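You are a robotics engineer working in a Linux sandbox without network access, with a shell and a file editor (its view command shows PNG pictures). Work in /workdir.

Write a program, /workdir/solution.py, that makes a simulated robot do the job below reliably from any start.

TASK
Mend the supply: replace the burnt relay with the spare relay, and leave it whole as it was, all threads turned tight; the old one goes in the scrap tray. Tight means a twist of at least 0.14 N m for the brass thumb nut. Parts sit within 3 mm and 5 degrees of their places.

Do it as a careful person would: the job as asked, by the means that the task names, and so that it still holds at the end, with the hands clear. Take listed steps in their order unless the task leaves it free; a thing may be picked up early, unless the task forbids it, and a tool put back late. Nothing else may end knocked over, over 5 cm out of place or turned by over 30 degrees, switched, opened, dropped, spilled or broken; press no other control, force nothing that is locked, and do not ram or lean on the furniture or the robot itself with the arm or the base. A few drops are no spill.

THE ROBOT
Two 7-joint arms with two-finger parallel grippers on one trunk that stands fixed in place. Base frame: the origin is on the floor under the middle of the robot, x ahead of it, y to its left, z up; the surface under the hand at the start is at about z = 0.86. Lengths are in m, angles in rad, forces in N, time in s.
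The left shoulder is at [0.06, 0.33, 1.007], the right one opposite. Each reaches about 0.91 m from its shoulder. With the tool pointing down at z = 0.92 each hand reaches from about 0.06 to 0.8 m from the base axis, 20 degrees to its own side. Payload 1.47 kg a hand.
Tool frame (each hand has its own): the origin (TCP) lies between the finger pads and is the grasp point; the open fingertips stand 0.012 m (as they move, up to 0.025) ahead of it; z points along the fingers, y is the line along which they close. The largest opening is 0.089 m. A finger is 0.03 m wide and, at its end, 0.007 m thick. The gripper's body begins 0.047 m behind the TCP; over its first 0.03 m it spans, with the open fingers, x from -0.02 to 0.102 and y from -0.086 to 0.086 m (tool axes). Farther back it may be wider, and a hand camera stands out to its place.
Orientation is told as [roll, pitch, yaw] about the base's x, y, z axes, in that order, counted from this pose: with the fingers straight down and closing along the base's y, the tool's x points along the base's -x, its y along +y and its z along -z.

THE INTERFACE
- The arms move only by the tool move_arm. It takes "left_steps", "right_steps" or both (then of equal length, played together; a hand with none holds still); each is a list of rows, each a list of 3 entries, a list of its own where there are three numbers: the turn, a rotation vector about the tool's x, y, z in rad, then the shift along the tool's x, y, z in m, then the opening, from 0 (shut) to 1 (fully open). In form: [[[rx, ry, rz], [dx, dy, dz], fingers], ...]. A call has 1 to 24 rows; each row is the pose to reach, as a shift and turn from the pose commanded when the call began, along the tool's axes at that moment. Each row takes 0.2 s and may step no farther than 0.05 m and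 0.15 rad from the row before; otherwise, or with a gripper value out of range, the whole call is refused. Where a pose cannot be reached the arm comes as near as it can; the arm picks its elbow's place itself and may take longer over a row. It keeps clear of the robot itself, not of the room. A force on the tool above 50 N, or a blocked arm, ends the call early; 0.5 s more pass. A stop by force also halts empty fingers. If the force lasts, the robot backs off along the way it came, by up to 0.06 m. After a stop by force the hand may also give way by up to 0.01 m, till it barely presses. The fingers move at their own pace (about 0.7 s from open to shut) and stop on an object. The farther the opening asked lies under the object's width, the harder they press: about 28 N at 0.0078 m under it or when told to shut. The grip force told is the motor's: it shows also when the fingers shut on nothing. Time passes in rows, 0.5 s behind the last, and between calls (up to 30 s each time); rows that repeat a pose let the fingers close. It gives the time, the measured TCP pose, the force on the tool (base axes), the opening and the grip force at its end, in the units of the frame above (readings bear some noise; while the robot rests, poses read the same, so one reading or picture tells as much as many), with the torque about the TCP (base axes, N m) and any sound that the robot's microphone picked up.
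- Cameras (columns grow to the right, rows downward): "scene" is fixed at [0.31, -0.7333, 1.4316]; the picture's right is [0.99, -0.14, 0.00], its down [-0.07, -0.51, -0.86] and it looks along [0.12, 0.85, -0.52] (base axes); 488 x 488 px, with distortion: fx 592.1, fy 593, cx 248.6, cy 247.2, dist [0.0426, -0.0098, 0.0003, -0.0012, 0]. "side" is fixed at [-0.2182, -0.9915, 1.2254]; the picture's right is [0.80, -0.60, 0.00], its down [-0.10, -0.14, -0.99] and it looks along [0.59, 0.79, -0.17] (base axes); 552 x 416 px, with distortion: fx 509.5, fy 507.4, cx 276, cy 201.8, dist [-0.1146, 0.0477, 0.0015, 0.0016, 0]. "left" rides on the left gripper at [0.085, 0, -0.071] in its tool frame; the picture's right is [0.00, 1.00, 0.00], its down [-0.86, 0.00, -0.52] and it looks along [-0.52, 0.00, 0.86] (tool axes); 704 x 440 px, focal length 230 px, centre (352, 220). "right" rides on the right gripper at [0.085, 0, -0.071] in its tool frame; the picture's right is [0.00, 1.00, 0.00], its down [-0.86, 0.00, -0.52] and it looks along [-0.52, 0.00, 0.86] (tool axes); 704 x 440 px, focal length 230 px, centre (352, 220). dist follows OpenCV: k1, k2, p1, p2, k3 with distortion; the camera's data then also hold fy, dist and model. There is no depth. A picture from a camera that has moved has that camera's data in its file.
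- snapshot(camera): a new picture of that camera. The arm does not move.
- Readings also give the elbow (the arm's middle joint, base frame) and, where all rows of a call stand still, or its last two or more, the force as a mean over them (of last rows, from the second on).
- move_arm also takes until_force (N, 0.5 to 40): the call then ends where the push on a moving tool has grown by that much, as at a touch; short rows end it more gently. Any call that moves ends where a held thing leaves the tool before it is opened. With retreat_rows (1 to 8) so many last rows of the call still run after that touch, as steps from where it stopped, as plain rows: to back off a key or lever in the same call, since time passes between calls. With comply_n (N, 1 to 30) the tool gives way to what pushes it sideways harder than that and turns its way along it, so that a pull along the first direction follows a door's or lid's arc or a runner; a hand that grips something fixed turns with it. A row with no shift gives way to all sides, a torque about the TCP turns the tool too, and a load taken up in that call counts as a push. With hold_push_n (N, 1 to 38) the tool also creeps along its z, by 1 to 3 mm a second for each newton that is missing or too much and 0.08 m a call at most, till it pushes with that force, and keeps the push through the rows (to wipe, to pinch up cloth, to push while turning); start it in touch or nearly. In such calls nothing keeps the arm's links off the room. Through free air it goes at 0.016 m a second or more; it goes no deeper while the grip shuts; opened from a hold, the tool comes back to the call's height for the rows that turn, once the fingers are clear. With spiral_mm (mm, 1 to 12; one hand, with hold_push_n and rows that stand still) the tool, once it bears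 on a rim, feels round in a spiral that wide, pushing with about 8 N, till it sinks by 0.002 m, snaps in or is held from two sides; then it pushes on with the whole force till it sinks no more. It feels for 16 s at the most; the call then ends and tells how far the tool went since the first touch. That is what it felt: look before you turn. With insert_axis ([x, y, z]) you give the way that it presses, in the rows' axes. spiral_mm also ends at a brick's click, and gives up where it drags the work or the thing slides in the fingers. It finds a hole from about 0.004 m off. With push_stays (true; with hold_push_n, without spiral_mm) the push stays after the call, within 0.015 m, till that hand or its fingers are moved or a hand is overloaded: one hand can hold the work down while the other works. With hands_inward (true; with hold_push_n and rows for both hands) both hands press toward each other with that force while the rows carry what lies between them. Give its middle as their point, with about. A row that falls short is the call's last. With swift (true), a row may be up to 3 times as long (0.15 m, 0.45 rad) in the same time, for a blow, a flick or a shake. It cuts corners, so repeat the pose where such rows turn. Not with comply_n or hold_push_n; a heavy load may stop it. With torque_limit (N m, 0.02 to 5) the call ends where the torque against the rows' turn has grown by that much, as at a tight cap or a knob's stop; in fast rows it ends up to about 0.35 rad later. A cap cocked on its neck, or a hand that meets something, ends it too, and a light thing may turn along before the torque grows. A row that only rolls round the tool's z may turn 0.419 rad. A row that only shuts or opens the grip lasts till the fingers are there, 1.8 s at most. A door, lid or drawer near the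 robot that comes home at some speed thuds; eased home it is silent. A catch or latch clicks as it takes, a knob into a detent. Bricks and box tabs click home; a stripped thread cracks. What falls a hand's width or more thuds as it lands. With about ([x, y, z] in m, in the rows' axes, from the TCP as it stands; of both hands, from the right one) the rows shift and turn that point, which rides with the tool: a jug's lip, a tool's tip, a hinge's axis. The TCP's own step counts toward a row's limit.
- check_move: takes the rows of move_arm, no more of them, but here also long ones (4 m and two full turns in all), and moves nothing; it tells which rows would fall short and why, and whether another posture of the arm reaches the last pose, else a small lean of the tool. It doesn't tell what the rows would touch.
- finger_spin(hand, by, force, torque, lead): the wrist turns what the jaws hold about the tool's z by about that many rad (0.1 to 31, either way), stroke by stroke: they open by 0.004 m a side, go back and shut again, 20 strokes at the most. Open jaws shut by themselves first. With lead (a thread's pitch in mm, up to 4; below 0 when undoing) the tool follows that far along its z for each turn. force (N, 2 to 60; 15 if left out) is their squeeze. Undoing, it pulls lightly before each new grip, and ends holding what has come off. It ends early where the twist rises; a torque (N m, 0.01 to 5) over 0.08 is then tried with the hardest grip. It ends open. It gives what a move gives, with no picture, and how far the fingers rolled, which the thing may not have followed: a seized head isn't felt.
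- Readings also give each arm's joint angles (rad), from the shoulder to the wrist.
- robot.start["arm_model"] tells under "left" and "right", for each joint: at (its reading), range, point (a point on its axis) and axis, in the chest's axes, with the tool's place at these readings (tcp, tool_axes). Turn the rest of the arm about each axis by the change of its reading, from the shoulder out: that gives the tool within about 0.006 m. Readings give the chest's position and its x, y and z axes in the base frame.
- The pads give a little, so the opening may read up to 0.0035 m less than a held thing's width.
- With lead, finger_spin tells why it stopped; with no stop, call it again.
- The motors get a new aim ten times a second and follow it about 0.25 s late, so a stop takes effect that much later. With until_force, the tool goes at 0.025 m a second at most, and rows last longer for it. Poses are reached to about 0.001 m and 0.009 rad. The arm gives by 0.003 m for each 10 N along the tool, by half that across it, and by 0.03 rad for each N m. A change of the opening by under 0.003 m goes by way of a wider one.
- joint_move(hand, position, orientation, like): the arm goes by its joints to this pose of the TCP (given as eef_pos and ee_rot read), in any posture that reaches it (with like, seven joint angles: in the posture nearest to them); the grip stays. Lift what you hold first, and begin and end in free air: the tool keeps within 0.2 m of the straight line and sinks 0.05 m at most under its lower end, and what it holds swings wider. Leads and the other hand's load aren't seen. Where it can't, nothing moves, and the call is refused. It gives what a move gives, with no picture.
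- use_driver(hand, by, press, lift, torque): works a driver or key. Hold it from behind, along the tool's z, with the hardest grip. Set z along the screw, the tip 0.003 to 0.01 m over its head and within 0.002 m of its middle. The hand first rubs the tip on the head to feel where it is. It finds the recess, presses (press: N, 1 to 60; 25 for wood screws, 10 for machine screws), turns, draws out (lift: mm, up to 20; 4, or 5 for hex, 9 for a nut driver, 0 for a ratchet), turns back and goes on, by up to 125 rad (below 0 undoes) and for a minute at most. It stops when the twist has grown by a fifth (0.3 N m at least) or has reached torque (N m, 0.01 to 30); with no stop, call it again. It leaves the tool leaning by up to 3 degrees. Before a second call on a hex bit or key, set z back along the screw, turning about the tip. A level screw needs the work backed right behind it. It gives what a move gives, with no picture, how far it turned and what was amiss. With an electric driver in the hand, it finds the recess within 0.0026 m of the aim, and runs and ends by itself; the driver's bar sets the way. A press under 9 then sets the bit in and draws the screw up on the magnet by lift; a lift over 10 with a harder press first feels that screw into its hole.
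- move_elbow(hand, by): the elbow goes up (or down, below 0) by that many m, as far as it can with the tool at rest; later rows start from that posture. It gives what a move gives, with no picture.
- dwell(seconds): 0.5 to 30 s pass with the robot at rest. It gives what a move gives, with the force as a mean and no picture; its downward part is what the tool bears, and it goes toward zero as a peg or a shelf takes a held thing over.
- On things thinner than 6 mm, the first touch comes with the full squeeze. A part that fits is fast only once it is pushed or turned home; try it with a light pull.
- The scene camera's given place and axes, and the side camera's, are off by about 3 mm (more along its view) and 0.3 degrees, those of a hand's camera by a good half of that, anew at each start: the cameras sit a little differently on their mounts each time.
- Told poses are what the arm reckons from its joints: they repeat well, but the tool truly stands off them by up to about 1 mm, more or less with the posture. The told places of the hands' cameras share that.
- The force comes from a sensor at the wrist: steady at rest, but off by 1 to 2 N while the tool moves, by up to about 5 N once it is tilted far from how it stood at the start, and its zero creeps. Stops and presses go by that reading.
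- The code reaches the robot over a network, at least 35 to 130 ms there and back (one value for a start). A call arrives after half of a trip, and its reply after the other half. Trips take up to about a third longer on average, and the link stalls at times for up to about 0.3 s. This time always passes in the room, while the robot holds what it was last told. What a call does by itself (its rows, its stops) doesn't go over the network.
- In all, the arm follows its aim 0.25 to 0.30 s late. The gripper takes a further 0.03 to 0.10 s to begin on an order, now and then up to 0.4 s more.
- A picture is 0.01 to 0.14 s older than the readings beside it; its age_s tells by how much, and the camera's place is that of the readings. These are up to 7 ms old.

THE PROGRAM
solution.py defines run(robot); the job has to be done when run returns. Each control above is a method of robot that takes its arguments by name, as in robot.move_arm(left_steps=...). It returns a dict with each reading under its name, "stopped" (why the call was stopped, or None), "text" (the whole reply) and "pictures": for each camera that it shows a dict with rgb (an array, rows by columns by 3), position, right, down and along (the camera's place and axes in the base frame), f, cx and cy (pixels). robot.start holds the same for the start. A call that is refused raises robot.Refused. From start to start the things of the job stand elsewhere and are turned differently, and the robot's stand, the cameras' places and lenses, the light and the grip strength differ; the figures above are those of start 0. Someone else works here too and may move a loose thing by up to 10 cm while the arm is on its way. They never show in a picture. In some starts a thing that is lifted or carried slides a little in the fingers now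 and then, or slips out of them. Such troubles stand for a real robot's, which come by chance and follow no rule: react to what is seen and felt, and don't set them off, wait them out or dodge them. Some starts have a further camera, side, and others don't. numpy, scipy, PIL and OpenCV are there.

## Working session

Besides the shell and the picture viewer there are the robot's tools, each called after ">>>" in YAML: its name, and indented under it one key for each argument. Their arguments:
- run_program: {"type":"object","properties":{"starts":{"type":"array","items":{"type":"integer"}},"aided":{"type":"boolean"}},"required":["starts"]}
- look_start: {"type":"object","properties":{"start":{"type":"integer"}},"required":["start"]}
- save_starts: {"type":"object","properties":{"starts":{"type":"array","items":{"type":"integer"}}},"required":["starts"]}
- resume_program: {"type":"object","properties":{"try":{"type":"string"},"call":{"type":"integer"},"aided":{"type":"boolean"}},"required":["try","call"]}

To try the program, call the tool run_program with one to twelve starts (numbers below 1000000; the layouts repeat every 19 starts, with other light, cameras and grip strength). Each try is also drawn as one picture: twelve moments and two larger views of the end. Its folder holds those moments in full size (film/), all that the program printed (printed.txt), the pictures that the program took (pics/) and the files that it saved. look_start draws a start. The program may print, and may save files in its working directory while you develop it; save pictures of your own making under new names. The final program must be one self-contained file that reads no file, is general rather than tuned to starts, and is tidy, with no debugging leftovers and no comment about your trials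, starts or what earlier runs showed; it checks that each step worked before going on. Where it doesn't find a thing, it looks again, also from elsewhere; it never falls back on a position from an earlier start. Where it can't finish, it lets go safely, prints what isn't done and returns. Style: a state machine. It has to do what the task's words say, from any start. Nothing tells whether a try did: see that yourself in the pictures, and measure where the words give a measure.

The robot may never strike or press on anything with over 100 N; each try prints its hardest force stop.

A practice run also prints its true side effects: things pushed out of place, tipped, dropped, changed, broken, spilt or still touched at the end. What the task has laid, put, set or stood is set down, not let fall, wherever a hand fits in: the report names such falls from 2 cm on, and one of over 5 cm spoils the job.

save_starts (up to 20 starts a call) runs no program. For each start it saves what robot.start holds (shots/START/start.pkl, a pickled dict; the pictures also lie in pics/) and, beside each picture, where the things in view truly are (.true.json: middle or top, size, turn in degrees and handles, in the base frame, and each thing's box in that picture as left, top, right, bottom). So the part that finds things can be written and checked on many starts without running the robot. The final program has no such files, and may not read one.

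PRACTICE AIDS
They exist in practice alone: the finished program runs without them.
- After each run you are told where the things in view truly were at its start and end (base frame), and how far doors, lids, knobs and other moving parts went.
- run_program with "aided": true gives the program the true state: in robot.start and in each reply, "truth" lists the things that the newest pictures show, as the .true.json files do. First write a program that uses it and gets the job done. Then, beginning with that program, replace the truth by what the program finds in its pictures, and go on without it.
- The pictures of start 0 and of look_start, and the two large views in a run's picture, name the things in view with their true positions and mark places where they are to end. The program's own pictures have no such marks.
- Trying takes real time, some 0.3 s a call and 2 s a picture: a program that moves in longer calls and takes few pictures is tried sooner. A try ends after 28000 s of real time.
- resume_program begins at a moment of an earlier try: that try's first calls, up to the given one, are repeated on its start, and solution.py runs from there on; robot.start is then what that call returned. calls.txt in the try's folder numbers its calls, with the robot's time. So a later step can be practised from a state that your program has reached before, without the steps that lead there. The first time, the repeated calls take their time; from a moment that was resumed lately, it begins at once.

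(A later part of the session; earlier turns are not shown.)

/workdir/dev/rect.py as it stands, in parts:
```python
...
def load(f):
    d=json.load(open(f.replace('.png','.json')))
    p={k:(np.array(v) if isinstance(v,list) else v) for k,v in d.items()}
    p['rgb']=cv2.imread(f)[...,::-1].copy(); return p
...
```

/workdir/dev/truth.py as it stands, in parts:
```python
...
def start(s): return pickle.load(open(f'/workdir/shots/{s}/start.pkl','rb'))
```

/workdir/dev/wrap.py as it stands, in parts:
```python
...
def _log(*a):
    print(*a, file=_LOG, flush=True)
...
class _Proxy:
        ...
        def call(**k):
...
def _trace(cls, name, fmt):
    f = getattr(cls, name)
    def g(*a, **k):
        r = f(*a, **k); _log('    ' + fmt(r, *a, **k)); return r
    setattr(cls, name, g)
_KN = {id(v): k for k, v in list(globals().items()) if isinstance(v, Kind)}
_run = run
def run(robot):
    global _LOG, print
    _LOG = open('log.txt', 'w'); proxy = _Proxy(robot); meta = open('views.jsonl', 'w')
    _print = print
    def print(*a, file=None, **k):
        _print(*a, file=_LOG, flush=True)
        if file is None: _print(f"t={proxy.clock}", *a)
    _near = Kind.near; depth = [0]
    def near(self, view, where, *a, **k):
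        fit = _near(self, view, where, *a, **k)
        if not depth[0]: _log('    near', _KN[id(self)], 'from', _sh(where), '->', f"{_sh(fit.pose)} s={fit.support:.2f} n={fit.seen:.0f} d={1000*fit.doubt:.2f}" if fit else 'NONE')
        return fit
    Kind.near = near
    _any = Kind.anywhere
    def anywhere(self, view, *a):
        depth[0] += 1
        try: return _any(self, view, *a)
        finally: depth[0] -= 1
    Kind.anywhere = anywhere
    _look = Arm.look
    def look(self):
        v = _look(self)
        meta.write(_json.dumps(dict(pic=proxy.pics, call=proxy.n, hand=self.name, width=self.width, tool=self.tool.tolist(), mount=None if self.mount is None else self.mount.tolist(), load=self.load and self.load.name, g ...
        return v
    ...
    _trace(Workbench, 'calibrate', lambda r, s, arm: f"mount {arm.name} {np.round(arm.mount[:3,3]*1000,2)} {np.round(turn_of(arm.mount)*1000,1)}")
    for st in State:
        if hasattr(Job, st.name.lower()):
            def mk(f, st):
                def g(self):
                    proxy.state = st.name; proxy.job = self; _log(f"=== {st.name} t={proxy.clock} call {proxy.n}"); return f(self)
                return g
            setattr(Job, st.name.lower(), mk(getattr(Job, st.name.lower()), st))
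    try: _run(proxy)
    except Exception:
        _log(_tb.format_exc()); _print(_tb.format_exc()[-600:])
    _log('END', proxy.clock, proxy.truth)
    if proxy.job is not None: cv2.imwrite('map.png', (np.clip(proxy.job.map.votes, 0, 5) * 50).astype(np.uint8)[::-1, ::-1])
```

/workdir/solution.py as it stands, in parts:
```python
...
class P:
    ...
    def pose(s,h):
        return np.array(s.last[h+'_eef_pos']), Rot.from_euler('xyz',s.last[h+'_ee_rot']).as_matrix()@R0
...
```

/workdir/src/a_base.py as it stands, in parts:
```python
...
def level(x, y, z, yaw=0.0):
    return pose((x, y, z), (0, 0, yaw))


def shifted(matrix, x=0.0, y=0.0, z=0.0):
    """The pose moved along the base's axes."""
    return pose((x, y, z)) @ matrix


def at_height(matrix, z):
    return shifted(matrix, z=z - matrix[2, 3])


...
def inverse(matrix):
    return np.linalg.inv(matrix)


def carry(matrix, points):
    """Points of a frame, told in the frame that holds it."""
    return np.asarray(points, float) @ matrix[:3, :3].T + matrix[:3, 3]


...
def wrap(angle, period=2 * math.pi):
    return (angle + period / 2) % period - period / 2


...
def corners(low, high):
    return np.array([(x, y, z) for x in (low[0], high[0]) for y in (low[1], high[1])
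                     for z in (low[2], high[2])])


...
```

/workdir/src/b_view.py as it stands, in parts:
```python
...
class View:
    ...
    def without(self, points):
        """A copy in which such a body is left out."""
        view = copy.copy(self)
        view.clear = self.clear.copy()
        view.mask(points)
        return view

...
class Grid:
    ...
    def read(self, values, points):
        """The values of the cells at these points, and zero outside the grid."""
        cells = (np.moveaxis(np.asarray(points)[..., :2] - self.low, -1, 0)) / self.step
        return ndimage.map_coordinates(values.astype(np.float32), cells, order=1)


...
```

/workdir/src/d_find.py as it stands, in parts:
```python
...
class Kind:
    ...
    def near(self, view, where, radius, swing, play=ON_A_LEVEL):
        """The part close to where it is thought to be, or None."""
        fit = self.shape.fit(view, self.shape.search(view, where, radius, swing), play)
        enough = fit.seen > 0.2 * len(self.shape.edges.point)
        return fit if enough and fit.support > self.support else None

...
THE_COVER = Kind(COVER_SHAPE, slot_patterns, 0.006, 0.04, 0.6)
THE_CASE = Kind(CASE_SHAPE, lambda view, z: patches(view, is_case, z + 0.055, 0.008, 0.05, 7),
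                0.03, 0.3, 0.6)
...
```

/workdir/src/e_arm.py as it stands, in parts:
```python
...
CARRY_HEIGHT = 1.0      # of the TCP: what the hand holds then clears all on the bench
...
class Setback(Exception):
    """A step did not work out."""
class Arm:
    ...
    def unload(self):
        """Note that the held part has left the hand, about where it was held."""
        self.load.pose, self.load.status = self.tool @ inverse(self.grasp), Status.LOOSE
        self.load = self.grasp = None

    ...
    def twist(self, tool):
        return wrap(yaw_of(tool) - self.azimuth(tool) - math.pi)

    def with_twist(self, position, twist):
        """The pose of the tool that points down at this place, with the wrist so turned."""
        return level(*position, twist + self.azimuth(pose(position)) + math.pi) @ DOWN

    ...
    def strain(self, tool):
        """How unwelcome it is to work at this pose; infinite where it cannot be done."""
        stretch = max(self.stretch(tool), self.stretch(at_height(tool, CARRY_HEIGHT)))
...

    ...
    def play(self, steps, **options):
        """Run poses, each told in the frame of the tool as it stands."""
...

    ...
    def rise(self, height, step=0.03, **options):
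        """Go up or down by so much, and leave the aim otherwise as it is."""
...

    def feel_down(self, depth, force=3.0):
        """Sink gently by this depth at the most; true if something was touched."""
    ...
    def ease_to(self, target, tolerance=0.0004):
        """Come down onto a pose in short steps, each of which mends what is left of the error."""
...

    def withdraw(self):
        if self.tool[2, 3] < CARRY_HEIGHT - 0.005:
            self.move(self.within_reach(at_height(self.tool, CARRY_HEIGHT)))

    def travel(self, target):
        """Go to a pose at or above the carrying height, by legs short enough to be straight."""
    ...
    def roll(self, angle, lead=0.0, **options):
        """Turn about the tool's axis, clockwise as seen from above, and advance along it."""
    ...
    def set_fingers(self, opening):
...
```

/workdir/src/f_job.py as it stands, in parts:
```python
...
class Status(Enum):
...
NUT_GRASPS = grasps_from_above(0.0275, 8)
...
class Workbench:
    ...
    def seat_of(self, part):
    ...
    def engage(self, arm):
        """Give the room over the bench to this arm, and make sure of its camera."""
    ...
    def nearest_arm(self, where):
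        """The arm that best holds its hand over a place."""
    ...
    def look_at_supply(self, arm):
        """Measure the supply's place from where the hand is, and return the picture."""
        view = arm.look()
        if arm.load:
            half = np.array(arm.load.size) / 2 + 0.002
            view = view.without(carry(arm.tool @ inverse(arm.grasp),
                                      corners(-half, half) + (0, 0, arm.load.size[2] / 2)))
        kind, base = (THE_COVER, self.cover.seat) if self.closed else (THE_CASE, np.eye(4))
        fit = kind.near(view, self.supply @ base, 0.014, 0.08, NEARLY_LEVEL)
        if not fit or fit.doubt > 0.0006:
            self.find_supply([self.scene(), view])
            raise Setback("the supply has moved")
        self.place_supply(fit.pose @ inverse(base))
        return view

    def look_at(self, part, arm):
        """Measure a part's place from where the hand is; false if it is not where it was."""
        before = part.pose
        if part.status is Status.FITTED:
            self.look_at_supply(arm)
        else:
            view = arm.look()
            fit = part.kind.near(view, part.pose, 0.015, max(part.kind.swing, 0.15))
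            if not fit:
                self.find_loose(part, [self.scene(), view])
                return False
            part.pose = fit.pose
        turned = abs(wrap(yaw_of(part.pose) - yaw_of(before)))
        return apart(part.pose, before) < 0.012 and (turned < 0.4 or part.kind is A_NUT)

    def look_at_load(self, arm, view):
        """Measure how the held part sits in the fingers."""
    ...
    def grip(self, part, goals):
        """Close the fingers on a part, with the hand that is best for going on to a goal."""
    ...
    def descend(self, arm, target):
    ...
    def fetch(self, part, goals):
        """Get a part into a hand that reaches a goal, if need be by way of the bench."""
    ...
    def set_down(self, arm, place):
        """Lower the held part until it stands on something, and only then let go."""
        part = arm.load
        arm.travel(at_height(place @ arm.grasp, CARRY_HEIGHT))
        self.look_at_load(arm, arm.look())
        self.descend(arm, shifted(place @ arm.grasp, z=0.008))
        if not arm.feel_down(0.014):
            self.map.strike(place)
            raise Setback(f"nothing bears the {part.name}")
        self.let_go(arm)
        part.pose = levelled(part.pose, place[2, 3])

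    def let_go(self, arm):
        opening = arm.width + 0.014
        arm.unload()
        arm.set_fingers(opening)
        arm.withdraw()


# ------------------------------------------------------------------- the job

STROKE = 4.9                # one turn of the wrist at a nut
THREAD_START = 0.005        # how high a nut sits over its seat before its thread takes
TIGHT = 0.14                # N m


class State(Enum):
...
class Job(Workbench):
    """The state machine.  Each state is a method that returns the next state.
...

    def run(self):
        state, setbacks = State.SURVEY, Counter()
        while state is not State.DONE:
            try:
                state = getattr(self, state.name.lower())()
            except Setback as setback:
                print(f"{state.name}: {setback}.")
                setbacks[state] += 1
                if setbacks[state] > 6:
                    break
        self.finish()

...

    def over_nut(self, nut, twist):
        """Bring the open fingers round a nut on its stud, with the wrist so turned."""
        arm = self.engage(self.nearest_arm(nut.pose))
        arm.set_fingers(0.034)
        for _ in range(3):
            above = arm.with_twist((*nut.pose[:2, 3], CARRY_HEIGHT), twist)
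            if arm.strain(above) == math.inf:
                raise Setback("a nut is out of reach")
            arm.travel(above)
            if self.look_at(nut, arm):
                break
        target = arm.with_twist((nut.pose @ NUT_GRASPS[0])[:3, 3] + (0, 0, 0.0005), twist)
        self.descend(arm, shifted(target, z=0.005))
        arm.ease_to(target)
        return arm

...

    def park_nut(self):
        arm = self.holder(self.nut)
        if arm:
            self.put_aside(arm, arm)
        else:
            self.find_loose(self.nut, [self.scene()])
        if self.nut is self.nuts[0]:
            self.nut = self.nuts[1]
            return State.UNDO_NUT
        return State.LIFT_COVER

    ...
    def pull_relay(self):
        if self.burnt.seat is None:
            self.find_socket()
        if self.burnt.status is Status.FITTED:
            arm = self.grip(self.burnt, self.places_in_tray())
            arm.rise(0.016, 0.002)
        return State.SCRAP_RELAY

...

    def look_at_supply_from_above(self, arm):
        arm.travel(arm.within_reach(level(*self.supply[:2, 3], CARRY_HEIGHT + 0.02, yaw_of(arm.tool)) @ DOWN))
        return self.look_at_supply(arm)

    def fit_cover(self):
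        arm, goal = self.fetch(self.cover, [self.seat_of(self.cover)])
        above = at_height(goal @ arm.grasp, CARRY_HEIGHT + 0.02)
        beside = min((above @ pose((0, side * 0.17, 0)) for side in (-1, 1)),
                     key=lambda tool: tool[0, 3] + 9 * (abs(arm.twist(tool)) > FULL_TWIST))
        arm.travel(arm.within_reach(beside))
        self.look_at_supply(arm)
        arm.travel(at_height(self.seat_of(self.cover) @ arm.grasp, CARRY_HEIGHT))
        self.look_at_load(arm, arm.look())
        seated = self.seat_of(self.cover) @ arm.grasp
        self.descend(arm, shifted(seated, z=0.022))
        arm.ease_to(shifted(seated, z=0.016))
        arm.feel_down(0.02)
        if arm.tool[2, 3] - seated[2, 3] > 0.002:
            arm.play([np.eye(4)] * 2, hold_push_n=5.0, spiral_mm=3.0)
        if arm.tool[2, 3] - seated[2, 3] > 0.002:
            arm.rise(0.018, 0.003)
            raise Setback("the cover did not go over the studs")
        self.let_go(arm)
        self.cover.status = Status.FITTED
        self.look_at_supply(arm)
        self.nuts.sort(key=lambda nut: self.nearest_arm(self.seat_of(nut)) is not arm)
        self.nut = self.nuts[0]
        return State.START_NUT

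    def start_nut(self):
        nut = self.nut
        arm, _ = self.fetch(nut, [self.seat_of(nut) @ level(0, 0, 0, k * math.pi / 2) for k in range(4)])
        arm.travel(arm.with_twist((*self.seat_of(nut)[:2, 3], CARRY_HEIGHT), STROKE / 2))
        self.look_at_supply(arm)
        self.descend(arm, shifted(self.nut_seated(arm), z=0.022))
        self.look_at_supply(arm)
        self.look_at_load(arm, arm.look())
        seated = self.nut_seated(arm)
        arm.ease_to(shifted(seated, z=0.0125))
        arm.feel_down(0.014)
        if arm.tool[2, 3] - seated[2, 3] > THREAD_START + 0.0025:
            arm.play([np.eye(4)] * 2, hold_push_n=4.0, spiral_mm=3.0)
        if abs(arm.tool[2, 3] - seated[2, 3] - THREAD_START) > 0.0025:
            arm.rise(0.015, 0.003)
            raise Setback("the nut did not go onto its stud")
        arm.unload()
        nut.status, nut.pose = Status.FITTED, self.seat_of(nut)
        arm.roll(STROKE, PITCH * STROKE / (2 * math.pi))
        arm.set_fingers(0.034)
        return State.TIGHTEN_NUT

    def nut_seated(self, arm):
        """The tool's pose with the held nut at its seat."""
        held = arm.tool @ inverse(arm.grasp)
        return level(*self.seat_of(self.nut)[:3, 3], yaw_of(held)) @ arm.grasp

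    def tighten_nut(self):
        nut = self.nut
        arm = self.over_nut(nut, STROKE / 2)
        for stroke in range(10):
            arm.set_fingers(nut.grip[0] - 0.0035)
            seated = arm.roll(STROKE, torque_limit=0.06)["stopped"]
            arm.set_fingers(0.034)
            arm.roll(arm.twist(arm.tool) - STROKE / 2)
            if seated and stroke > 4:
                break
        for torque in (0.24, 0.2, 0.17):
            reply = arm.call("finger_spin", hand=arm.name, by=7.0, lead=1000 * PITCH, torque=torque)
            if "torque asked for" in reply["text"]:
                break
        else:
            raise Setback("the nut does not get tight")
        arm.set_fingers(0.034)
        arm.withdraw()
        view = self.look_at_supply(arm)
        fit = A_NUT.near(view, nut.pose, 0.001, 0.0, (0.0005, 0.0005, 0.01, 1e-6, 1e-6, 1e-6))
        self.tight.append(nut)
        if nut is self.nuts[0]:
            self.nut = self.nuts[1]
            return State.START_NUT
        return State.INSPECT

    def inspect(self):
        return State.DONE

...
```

View /workdir/v/a.png

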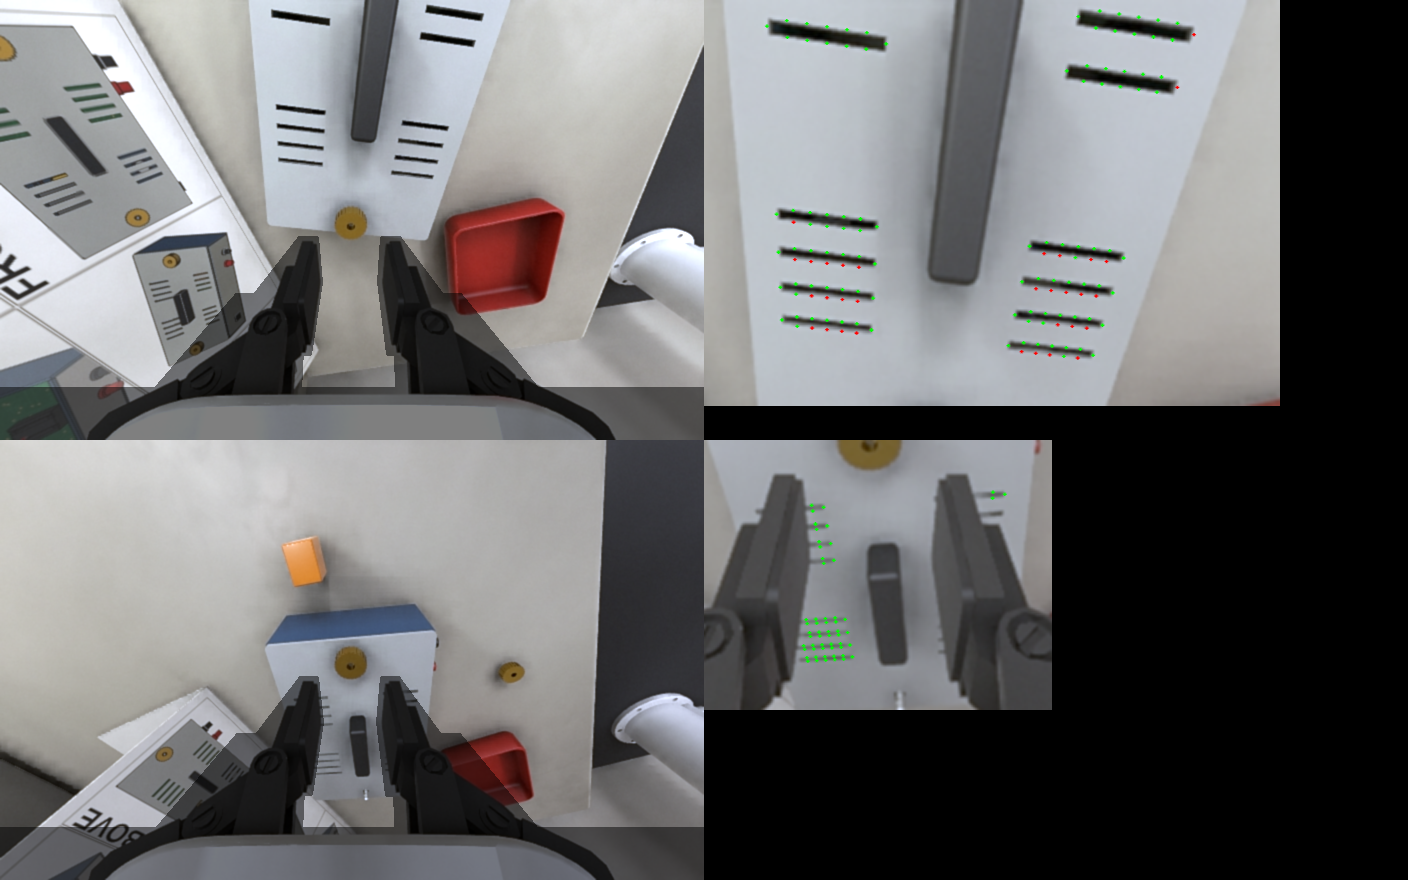

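```bash
cd /workdir && python3 - <<'E'
import re
s=open('src/f_job.py').read()

a=s.index("    def over_nut(self, nut, twist):"); b=s.index("    def park_nut(self):")
s=s[:a]+'''    def over_stud(self, arm, nut):
        """The hand's pose above a nut's seat, with the camera over the cover to see its slots."""
        seat = self.seat_of(nut)
        outward = seat[:2, 3] - self.supply[:2, 3]
        tool = level(*seat[:2, 3], CARRY_HEIGHT, math.atan2(outward[1], outward[0])) @ DOWN
        return arm.with_twist(tool[:3, 3], np.clip(arm.twist(tool), -END_TWIST, END_TWIST))

    def round_nut(self, nut, height):
        """Bring the open fingers round a nut that is so high over its seat."""
        arm = self.engage(self.nearest_arm(nut.pose))
        if arm.strain(self.over_stud(arm, nut)) == math.inf:
            raise Setback("a nut is out of reach")
        arm.set_fingers(NUT_GAP)
        arm.travel(self.over_stud(arm, nut))
        self.look_at_supply(arm)
        target = at_height(self.over_stud(arm, nut), (nut.pose @ NUT_GRASPS[0])[2, 3] + height)
        self.descend(arm, shifted(target, z=0.005))
        arm.ease_to(target)
        return arm

    def stroke(self, arm, nut, way, opening, **options):
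        """Turn a nut as far as the wrist goes: clockwise if way is 1, back if it is -1."""
        arm.set_fingers(opening)
        if not -0.005 < arm.width - nut.grip[0] < 0.002:
            arm.set_fingers(NUT_GAP)
            raise Setback("the fingers did not close on the nut")
        before = arm.twist(arm.tool)
        angle = before + way * END_TWIST
        reply = arm.roll(angle, PITCH * angle / (2 * math.pi), **options)
        return abs(arm.twist(arm.tool) - before), reply["stopped"]

    def wind_back(self, arm, way):
        arm.set_fingers(NUT_GAP)
        arm.roll(arm.twist(arm.tool) - way * END_TWIST)

    def undo_nut(self):
        nut = self.nut
        arm = self.round_nut(nut, 0.0005)
        turned = 0.0
        while turned < 2 * THREAD:
            slack = arm.push
            turned += self.stroke(arm, nut, -1, 0.0)[0]
            if turned > 0.9 * THREAD:
                arm.rise(0.003)
                if slack - arm.push < 2.0:
                    break
                arm.rise(-0.003)
            self.wind_back(arm, -1)
        else:
            raise Setback("the nut does not come off")
        height = arm.tool[2, 3] - 0.003 - (nut.pose[2, 3] + THREAD_START)
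        arm.load, arm.grasp, nut.status = nut, level(0, 0, height) @ DOWN, Status.HELD
        arm.rise(0.012, 0.003)
        return State.PARK_NUT

'''+s[b:]

s=s.replace('''STROKE = 4.9                # one turn of the wrist at a nut
THREAD_START = 0.005        # how high a nut sits over its seat before its thread takes
TIGHT = 0.14                # N m
''','''END_TWIST = 2.6             # of the wrist, at either end of a stroke at a nut
NUT_GAP = 0.034             # the opening with which the fingers pass round a nut
THREAD_START = 0.005        # how high a nut sits over its seat before its thread takes
THREAD = 2 * math.pi * THREAD_START / PITCH     # how far it turns from there to its seat
TIGHT = 0.14                # N m
''')
s=s.replace("            arm.rise(0.016, 0.002)\n        return State.SCRAP_RELAY","            arm.rise(0.03, 0.002, comply_n=2.0)\n        return State.SCRAP_RELAY")

a=s.index("        arm.feel_down(0.014)\n        arm.play([np.eye(4)] * 10, hold_push_n=20.0)"); b=s.index("    def look_at_supply_from_above")
s=s[:a]+'''        arm.feel_down(0.014)
        reply = arm.play([np.eye(4)] * 12, hold_push_n=28.0, comply_n=2.0)
        arm.relax()
        if "snap" not in reply["text"] and arm.tool[2, 3] - seated[2, 3] > 0.002:
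            arm.rise(0.02, 0.002, comply_n=2.0)
            raise Setback("the spare relay did not go into its socket")
        self.let_go(arm)
        self.spare.status = Status.FITTED
        view = self.look_at_supply_from_above(arm)
        self.height_over_seat(self.spare, view)
        return State.FIT_COVER

    def height_over_seat(self, part, view):
        fit = part.kind.near(view, part.pose, 0.0, 0.0, (0.0005, 0.0005, 0.01, 1e-6, 1e-6, 0.02))
        return fit.pose[2, 3] - part.pose[2, 3] if fit else math.inf

'''+s[b:]

a=s.index("    def start_nut(self):"); b=s.index("    def nut_seated(self, arm):")
s=s[:a]+'''    def start_nut(self):
        nut = self.nut
        arm, _ = self.fetch(nut, [self.seat_of(nut) @ level(0, 0, 0, k * math.pi / 2) for k in range(4)])
        arm.travel(self.over_stud(arm, nut))
        self.look_at_supply(arm)
        self.descend(arm, shifted(self.nut_seated(arm), z=0.022))
        self.look_at_load(arm, self.look_at_supply(arm))
        seated = self.nut_seated(arm)
        arm.ease_to(shifted(seated, z=0.0125))
        arm.feel_down(0.014)
        if arm.tool[2, 3] - seated[2, 3] > THREAD_START + 0.0025:
            arm.play([np.eye(4)] * 2, hold_push_n=4.0, spiral_mm=3.0)
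            arm.relax()
        if abs(arm.tool[2, 3] - seated[2, 3] - THREAD_START) > 0.0025:
            arm.rise(0.015, 0.003)
            raise Setback("the nut did not go onto its stud")
        arm.unload()
        nut.status, nut.pose = Status.FITTED, self.seat_of(nut)
        self.stroke(arm, nut, 1, 0.0)
        arm.set_fingers(NUT_GAP)
        return State.TIGHTEN_NUT

'''+s[b:]

a=s.index("    def tighten_nut(self):"); b=s.index("    def inspect(self):")
s=s[:a]+'''    def tighten_nut(self):
        nut = self.nut
        arm = self.round_nut(nut, THREAD_START - 0.0005)
        turned, stops = 0.0, 0
        while turned < 1.3 * THREAD and stops < 2:
            self.wind_back(arm, 1)
            angle, stopped = self.stroke(arm, nut, 1, nut.grip[0] - 0.0035, torque_limit=0.08)
            turned, stops = turned + angle, stops + 1 if stopped else 0
        self.wind_back(arm, 0)
        for torque in (0.24, 0.2, 0.17):
            reply = arm.call("finger_spin", hand=arm.name, by=4.0, lead=1000 * PITCH, torque=torque)
            if "torque asked for" in reply["text"]:
                break
        else:
            raise Setback("the nut does not get tight")
        arm.set_fingers(NUT_GAP)
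        arm.travel(self.over_stud(arm, nut))
        self.height_over_seat(nut, self.look_at_supply(arm))
        self.tight.append(nut)
        if nut is self.nuts[0]:
            self.nut = self.nuts[1]
            return State.START_NUT
        return State.INSPECT

'''+s[b:]

s=s.replace('''        view = arm.look()
        if arm.load:
            half = np.array(arm.load.size) / 2 + 0.002
            view = view.without(carry(arm.tool @ inverse(arm.grasp),
                                      corners(-half, half) + (0, 0, arm.load.size[2] / 2)))
        kind, base = (THE_COVER, self.cover.seat) if self.closed else (THE_CASE, np.eye(4))
        fit = kind.near(view, self.supply @ base, 0.014, 0.08, NEARLY_LEVEL)
''','''        view = past_load = arm.look()
        if arm.load:
            half = np.array(arm.load.size) / 2 + 0.002
            past_load = view.without(carry(arm.tool @ inverse(arm.grasp),
                                           corners(-half, half) + (0, 0, arm.load.size[2] / 2)))
        kind, base = (THE_COVER, self.cover.seat) if self.closed else (THE_CASE, np.eye(4))
        fit = kind.near(past_load, self.supply @ base, 0.014, 0.08, NEARLY_LEVEL)
''')
s=s.replace('''        self.look_at_supply(arm)
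        self.look_at_load(arm, arm.look())
        seated = self.seat_of(self.spare) @ way_round @ arm.grasp''','''        self.look_at_load(arm, self.look_at_supply(arm))
        seated = self.seat_of(self.spare) @ way_round @ arm.grasp''')
s=s.replace('''            arm.play([np.eye(4)] * 2, hold_push_n=5.0, spiral_mm=3.0)
''','''            arm.play([np.eye(4)] * 2, hold_push_n=5.0, spiral_mm=3.0)
            arm.relax()
''')
open('src/f_job.py','w').write(s)

s=open('src/e_arm.py').read()
s=s.replace('''    def withdraw(self):''','''    def relax(self):
        """Give way to all that pushes on the tool."""
        self.play([np.eye(4)] * 10, comply_n=1.5)

    def withdraw(self):''')
open('src/e_arm.py','w').write(s)

s=open('src/d_find.py').read()
s=s.replace("enough = fit.seen > 0.2 * len(self.shape.edges.point)","enough = fit.seen > 0.15 * len(self.shape.edges.point)")
open('src/d_find.py','w').write(s)

s=open('dev/wrap.py').read()
s=s.replace("_run = run\n",'''_run = run
_RESUME = None
class _Pk(_pickle.Pickler):
    def persistent_id(s, o):
        if isinstance(o, Kind): return 'g:' + _KN[id(o)]
        if isinstance(o, _Proxy): return 'robot'
        if isinstance(o, View): return 'none'
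        if isinstance(o, type) and globals().get(o.__name__) is o and o.__module__ == Job.__module__: return 'g:' + o.__name__
        if isinstance(o, list):
            for k in ('NUT_GRASPS', 'COVER_GRASPS', 'RELAY_GRASPS'):
                if globals().get(k) is o: return 'g:' + k
def _load(blob, proxy):
    import io, base64, zlib
    class U(_pickle.Unpickler):
        def persistent_load(s, i): return proxy if i == 'robot' else None if i == 'none' else globals()[i[2:]]
    return U(io.BytesIO(zlib.decompress(base64.b64decode(blob)))).load()
def _dump(job, st, proxy):
    import io, base64, zlib
    f = io.BytesIO(); d = dict(job.__dict__)
    for a in job.arms:
        for k in ('pictures', 'arm_model', 'truth'): a.readings.pop(k, None)
    _Pk(f).dump((d, st.name, proxy.n, proxy.truth))
    open(f'state_{proxy.n}.txt', 'wb').write(base64.b64encode(zlib.compress(f.getvalue())))
''')
s=s.replace('''_log(f"=== {st.name} t={proxy.clock} call {proxy.n}"); return f(self)''','''_log(f"=== {st.name} t={proxy.clock} call {proxy.n}"); _dump(self, st, proxy); return f(self)''')
s=s.replace('''    try: _run(proxy)
''','''    if hasattr(Job, 'height_over_seat'): _trace(Job, 'height_over_seat', lambda r, s, part, *a: f"height {part.name} {1000 * r:.2f}")
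    try:
        if _RESUME:
            d, name, proxy.n, proxy.truth = _load(_RESUME, proxy); job = Job.__new__(Job); job.__dict__.update(d); proxy.clock = robot.start.get('clock', 0)
            job.run(State[name])
        else: _run(proxy)
''')
open('dev/wrap.py','w').write(s)
s=open('src/f_job.py').read()
s=s.replace('''    def run(self):
        state, setbacks = State.SURVEY, Counter()
''','''    def run(self, state=State.SURVEY):
        setbacks = Counter()
''')
open('src/f_job.py','w').write(s)
E
cat > build.sh <<'E'
#!/bin/bash
# build.sh [final | TRY CALL]
cd /workdir
if [ "$1" = final ]; then cat src/*.py > solution.py; else cat src/*.py dev/wrap.py > solution.py
  if [ -n "$2" ]; then echo "_RESUME = '$(cat runs/$1/state_$2.txt)'" >> solution.py; fi
fi
python3 -c "import ast;ast.parse(open('solution.py').read())" && python3 -c "import solution" && wc -l solution.py
E
./build.sh
```

```text
1547 solution.py
```

>>> run_program:
  starts: [0,12,3,7]
  aided: true

```text
start 0: the program ran to its end; ended at 763 s after 447 calls; force stops 0; side effects: none; picture: runs/018_start0/film.png
truly, at the start (base frame, m): bench supply case middle [0.492, -0.072, 0.898], turned -112.0 degrees; supply cover middle [0.499, -0.075, 0.935], turned -112.0 degrees; spare relay middle [0.47, -0.222, 0.881], turned 164.0 degrees; brass thumb nut middle [0.531, 0.005, 0.933], turned -112.0 degrees; brass thumb nut middle [0.467, -0.155, 0.933], turned -112.0 degrees; scrap top [0.399, 0.13, 0.864], turned -90.0 degrees; scrap tray middle [0.399, 0.13, 0.875], turned -90.0 degrees; supply leaflet middle [0.746, 0.048, 0.993], turned -91.0 degrees
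truly, at the end (base frame, m): bench supply case middle [0.49, -0.072, 0.898], turned -112.0 degrees; supply cover middle [0.498, -0.074, 0.935], turned -112.0 degrees; spare relay middle [0.484, -0.108, 0.894], turned 68.0 degrees; brass thumb nut middle [0.53, 0.005, 0.933], turned 154.0 degrees; brass thumb nut middle [0.464, -0.154, 0.933], turned 129.0 degrees; burnt relay middle [0.398, 0.13, 0.885], turned 180.0 degrees; scrap top [0.399, 0.13, 0.864], turned -90.0 degrees
t=300.3 SCRAP_RELAY: the tray has moved.
t=762.6 finished [('cover', 'FITTED'), ('nut', 'FITTED'), ('nut', 'FITTED'), ('burnt relay', 'SCRAPPED'), ('spare relay', 'FITTED'), ('scrap tray', 'LOOSE')] 2

start 12: the program ran to its end; ended at 786 s after 476 calls; force stops 0; side effects: none; picture: runs/018_start12/film.png
truly, at the start (base frame, m): bench supply case middle [0.645, 0.107, 0.898], turned -105.0 degrees; supply cover middle [0.653, 0.105, 0.935], turned -105.0 degrees; spare relay middle [0.628, -0.198, 0.881], turned -42.0 degrees; brass thumb nut middle [0.675, 0.188, 0.933], turned -105.0 degrees; brass thumb nut middle [0.631, 0.022, 0.933], turned -105.0 degrees; scrap top [0.549, 0.33, 0.864], turned -90.0 degrees; scrap tray middle [0.549, 0.33, 0.875], turned -90.0 degrees
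truly, at the end (base frame, m): bench supply case middle [0.645, 0.107, 0.898], turned -105.0 degrees; supply cover middle [0.654, 0.106, 0.935], turned -104.0 degrees; spare relay middle [0.644, 0.07, 0.894], turned 75.0 degrees; brass thumb nut middle [0.674, 0.188, 0.933], turned 151.0 degrees; brass thumb nut middle [0.631, 0.022, 0.933], turned 89.0 degrees; burnt relay middle [0.548, 0.332, 0.885], turned 135.0 degrees; scrap top [0.549, 0.33, 0.864], turned -90.0 degrees; scrap tray middle [0.549, 0.33, 0.875], turned -90.0 degrees
t=785.8 finished [('cover', 'FITTED'), ('nut', 'FITTED'), ('nut', 'FITTED'), ('burnt relay', 'SCRAPPED'), ('spare relay', 'FITTED'), ('scrap tray', 'LOOSE')] 2

start 3: the program ran to its end; ended at 822 s after 490 calls; force stops 0; side effects: none; picture: runs/018_start3/film.png
truly, at the start (base frame, m): bench supply case middle [0.584, 0.032, 0.898], turned -85.0 degrees; supply cover middle [0.592, 0.033, 0.935], turned -85.0 degrees; spare relay middle [0.607, -0.161, 0.881], turned 65.0 degrees; brass thumb nut middle [0.585, 0.118, 0.933], turned -85.0 degrees; brass thumb nut middle [0.599, -0.053, 0.933], turned -85.0 degrees; scrap top [0.549, 0.28, 0.864], turned -90.0 degrees; scrap tray middle [0.549, 0.28, 0.875], turned -90.0 degrees
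truly, at the end (base frame, m): bench supply case middle [0.584, 0.032, 0.898], turned -85.0 degrees; supply cover middle [0.548, -0.301, 0.871], turned -45.0 degrees; spare relay middle [0.594, 0.002, 0.901], turned -85.0 degrees; brass thumb nut middle [0.457, 0.159, 0.866], turned 59.0 degrees; brass thumb nut middle [0.47, -0.125, 0.866], turned -31.0 degrees; burnt relay middle [0.546, 0.285, 0.885], turned 45.0 degrees; scrap top [0.549, 0.28, 0.864], turned -90.0 degrees; scrap tray middle [0.549, 0.28, 0.875], turned -90.0 degrees
t=377.8 PLUG_SPARE: the spare relay slipped out of the fingers.
t=450.3 PLUG_SPARE: the spare relay does not stay in one place.
t=526.4 PLUG_SPARE: the spare relay does not stay in one place.
t=591.1 PLUG_SPARE: the spare relay does not stay in one place.
t=663.4 PLUG_SPARE: the spare relay does not stay in one place.
t=740.1 PLUG_SPARE: the spare relay does not stay in one place.
t=816.9 PLUG_SPARE: the spare relay does not stay in one place.
t=822.2 finished [('cover', 'LOOSE'), ('nut', 'LOOSE'), ('nut', 'LOOSE'), ('burnt relay', 'SCRAPPED'), ('spare relay', 'LOOSE'), ('scrap tray', 'LOOSE')] 0

start 7: the program ran to its end; ended at 751 s after 459 calls; force stops 0; side effects: none; picture: runs/018_start7/film.png
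truly, at the start (base frame, m): bench supply case middle [0.561, -0.022, 0.898], turned -74.0 degrees; supply cover middle [0.569, -0.02, 0.935], turned -74.0 degrees; spare relay middle [0.6, -0.184, 0.881], turned 15.0 degrees; brass thumb nut middle [0.546, 0.063, 0.933], turned -74.0 degrees; brass thumb nut middle [0.592, -0.103, 0.933], turned -74.0 degrees; scrap top [0.499, 0.18, 0.864], turned -90.0 degrees; scrap tray middle [0.499, 0.18, 0.875], turned -90.0 degrees
truly, at the end (base frame, m): bench supply case middle [0.559, -0.022, 0.898], turned -75.0 degrees; supply cover middle [0.567, -0.02, 0.935], turned -75.0 degrees; spare relay middle [0.577, -0.055, 0.894], turned 105.0 degrees; brass thumb nut middle [0.545, 0.063, 0.933], turned 130.0 degrees; brass thumb nut middle [0.589, -0.103, 0.933], turned 106.0 degrees; burnt relay middle [0.495, 0.181, 0.885], turned 0.0 degrees; scrap top [0.499, 0.18, 0.864], turned -90.0 degrees; scrap tray middle [0.499, 0.18, 0.875], turned -90.0 degrees
t=459.4 START_NUT: the fingers did not close on the nut.
t=750.8 finished [('cover', 'FITTED'), ('nut', 'FITTED'), ('nut', 'FITTED'), ('burnt relay', 'SCRAPPED'), ('spare relay', 'FITTED'), ('scrap tray', 'LOOSE')] 2
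```

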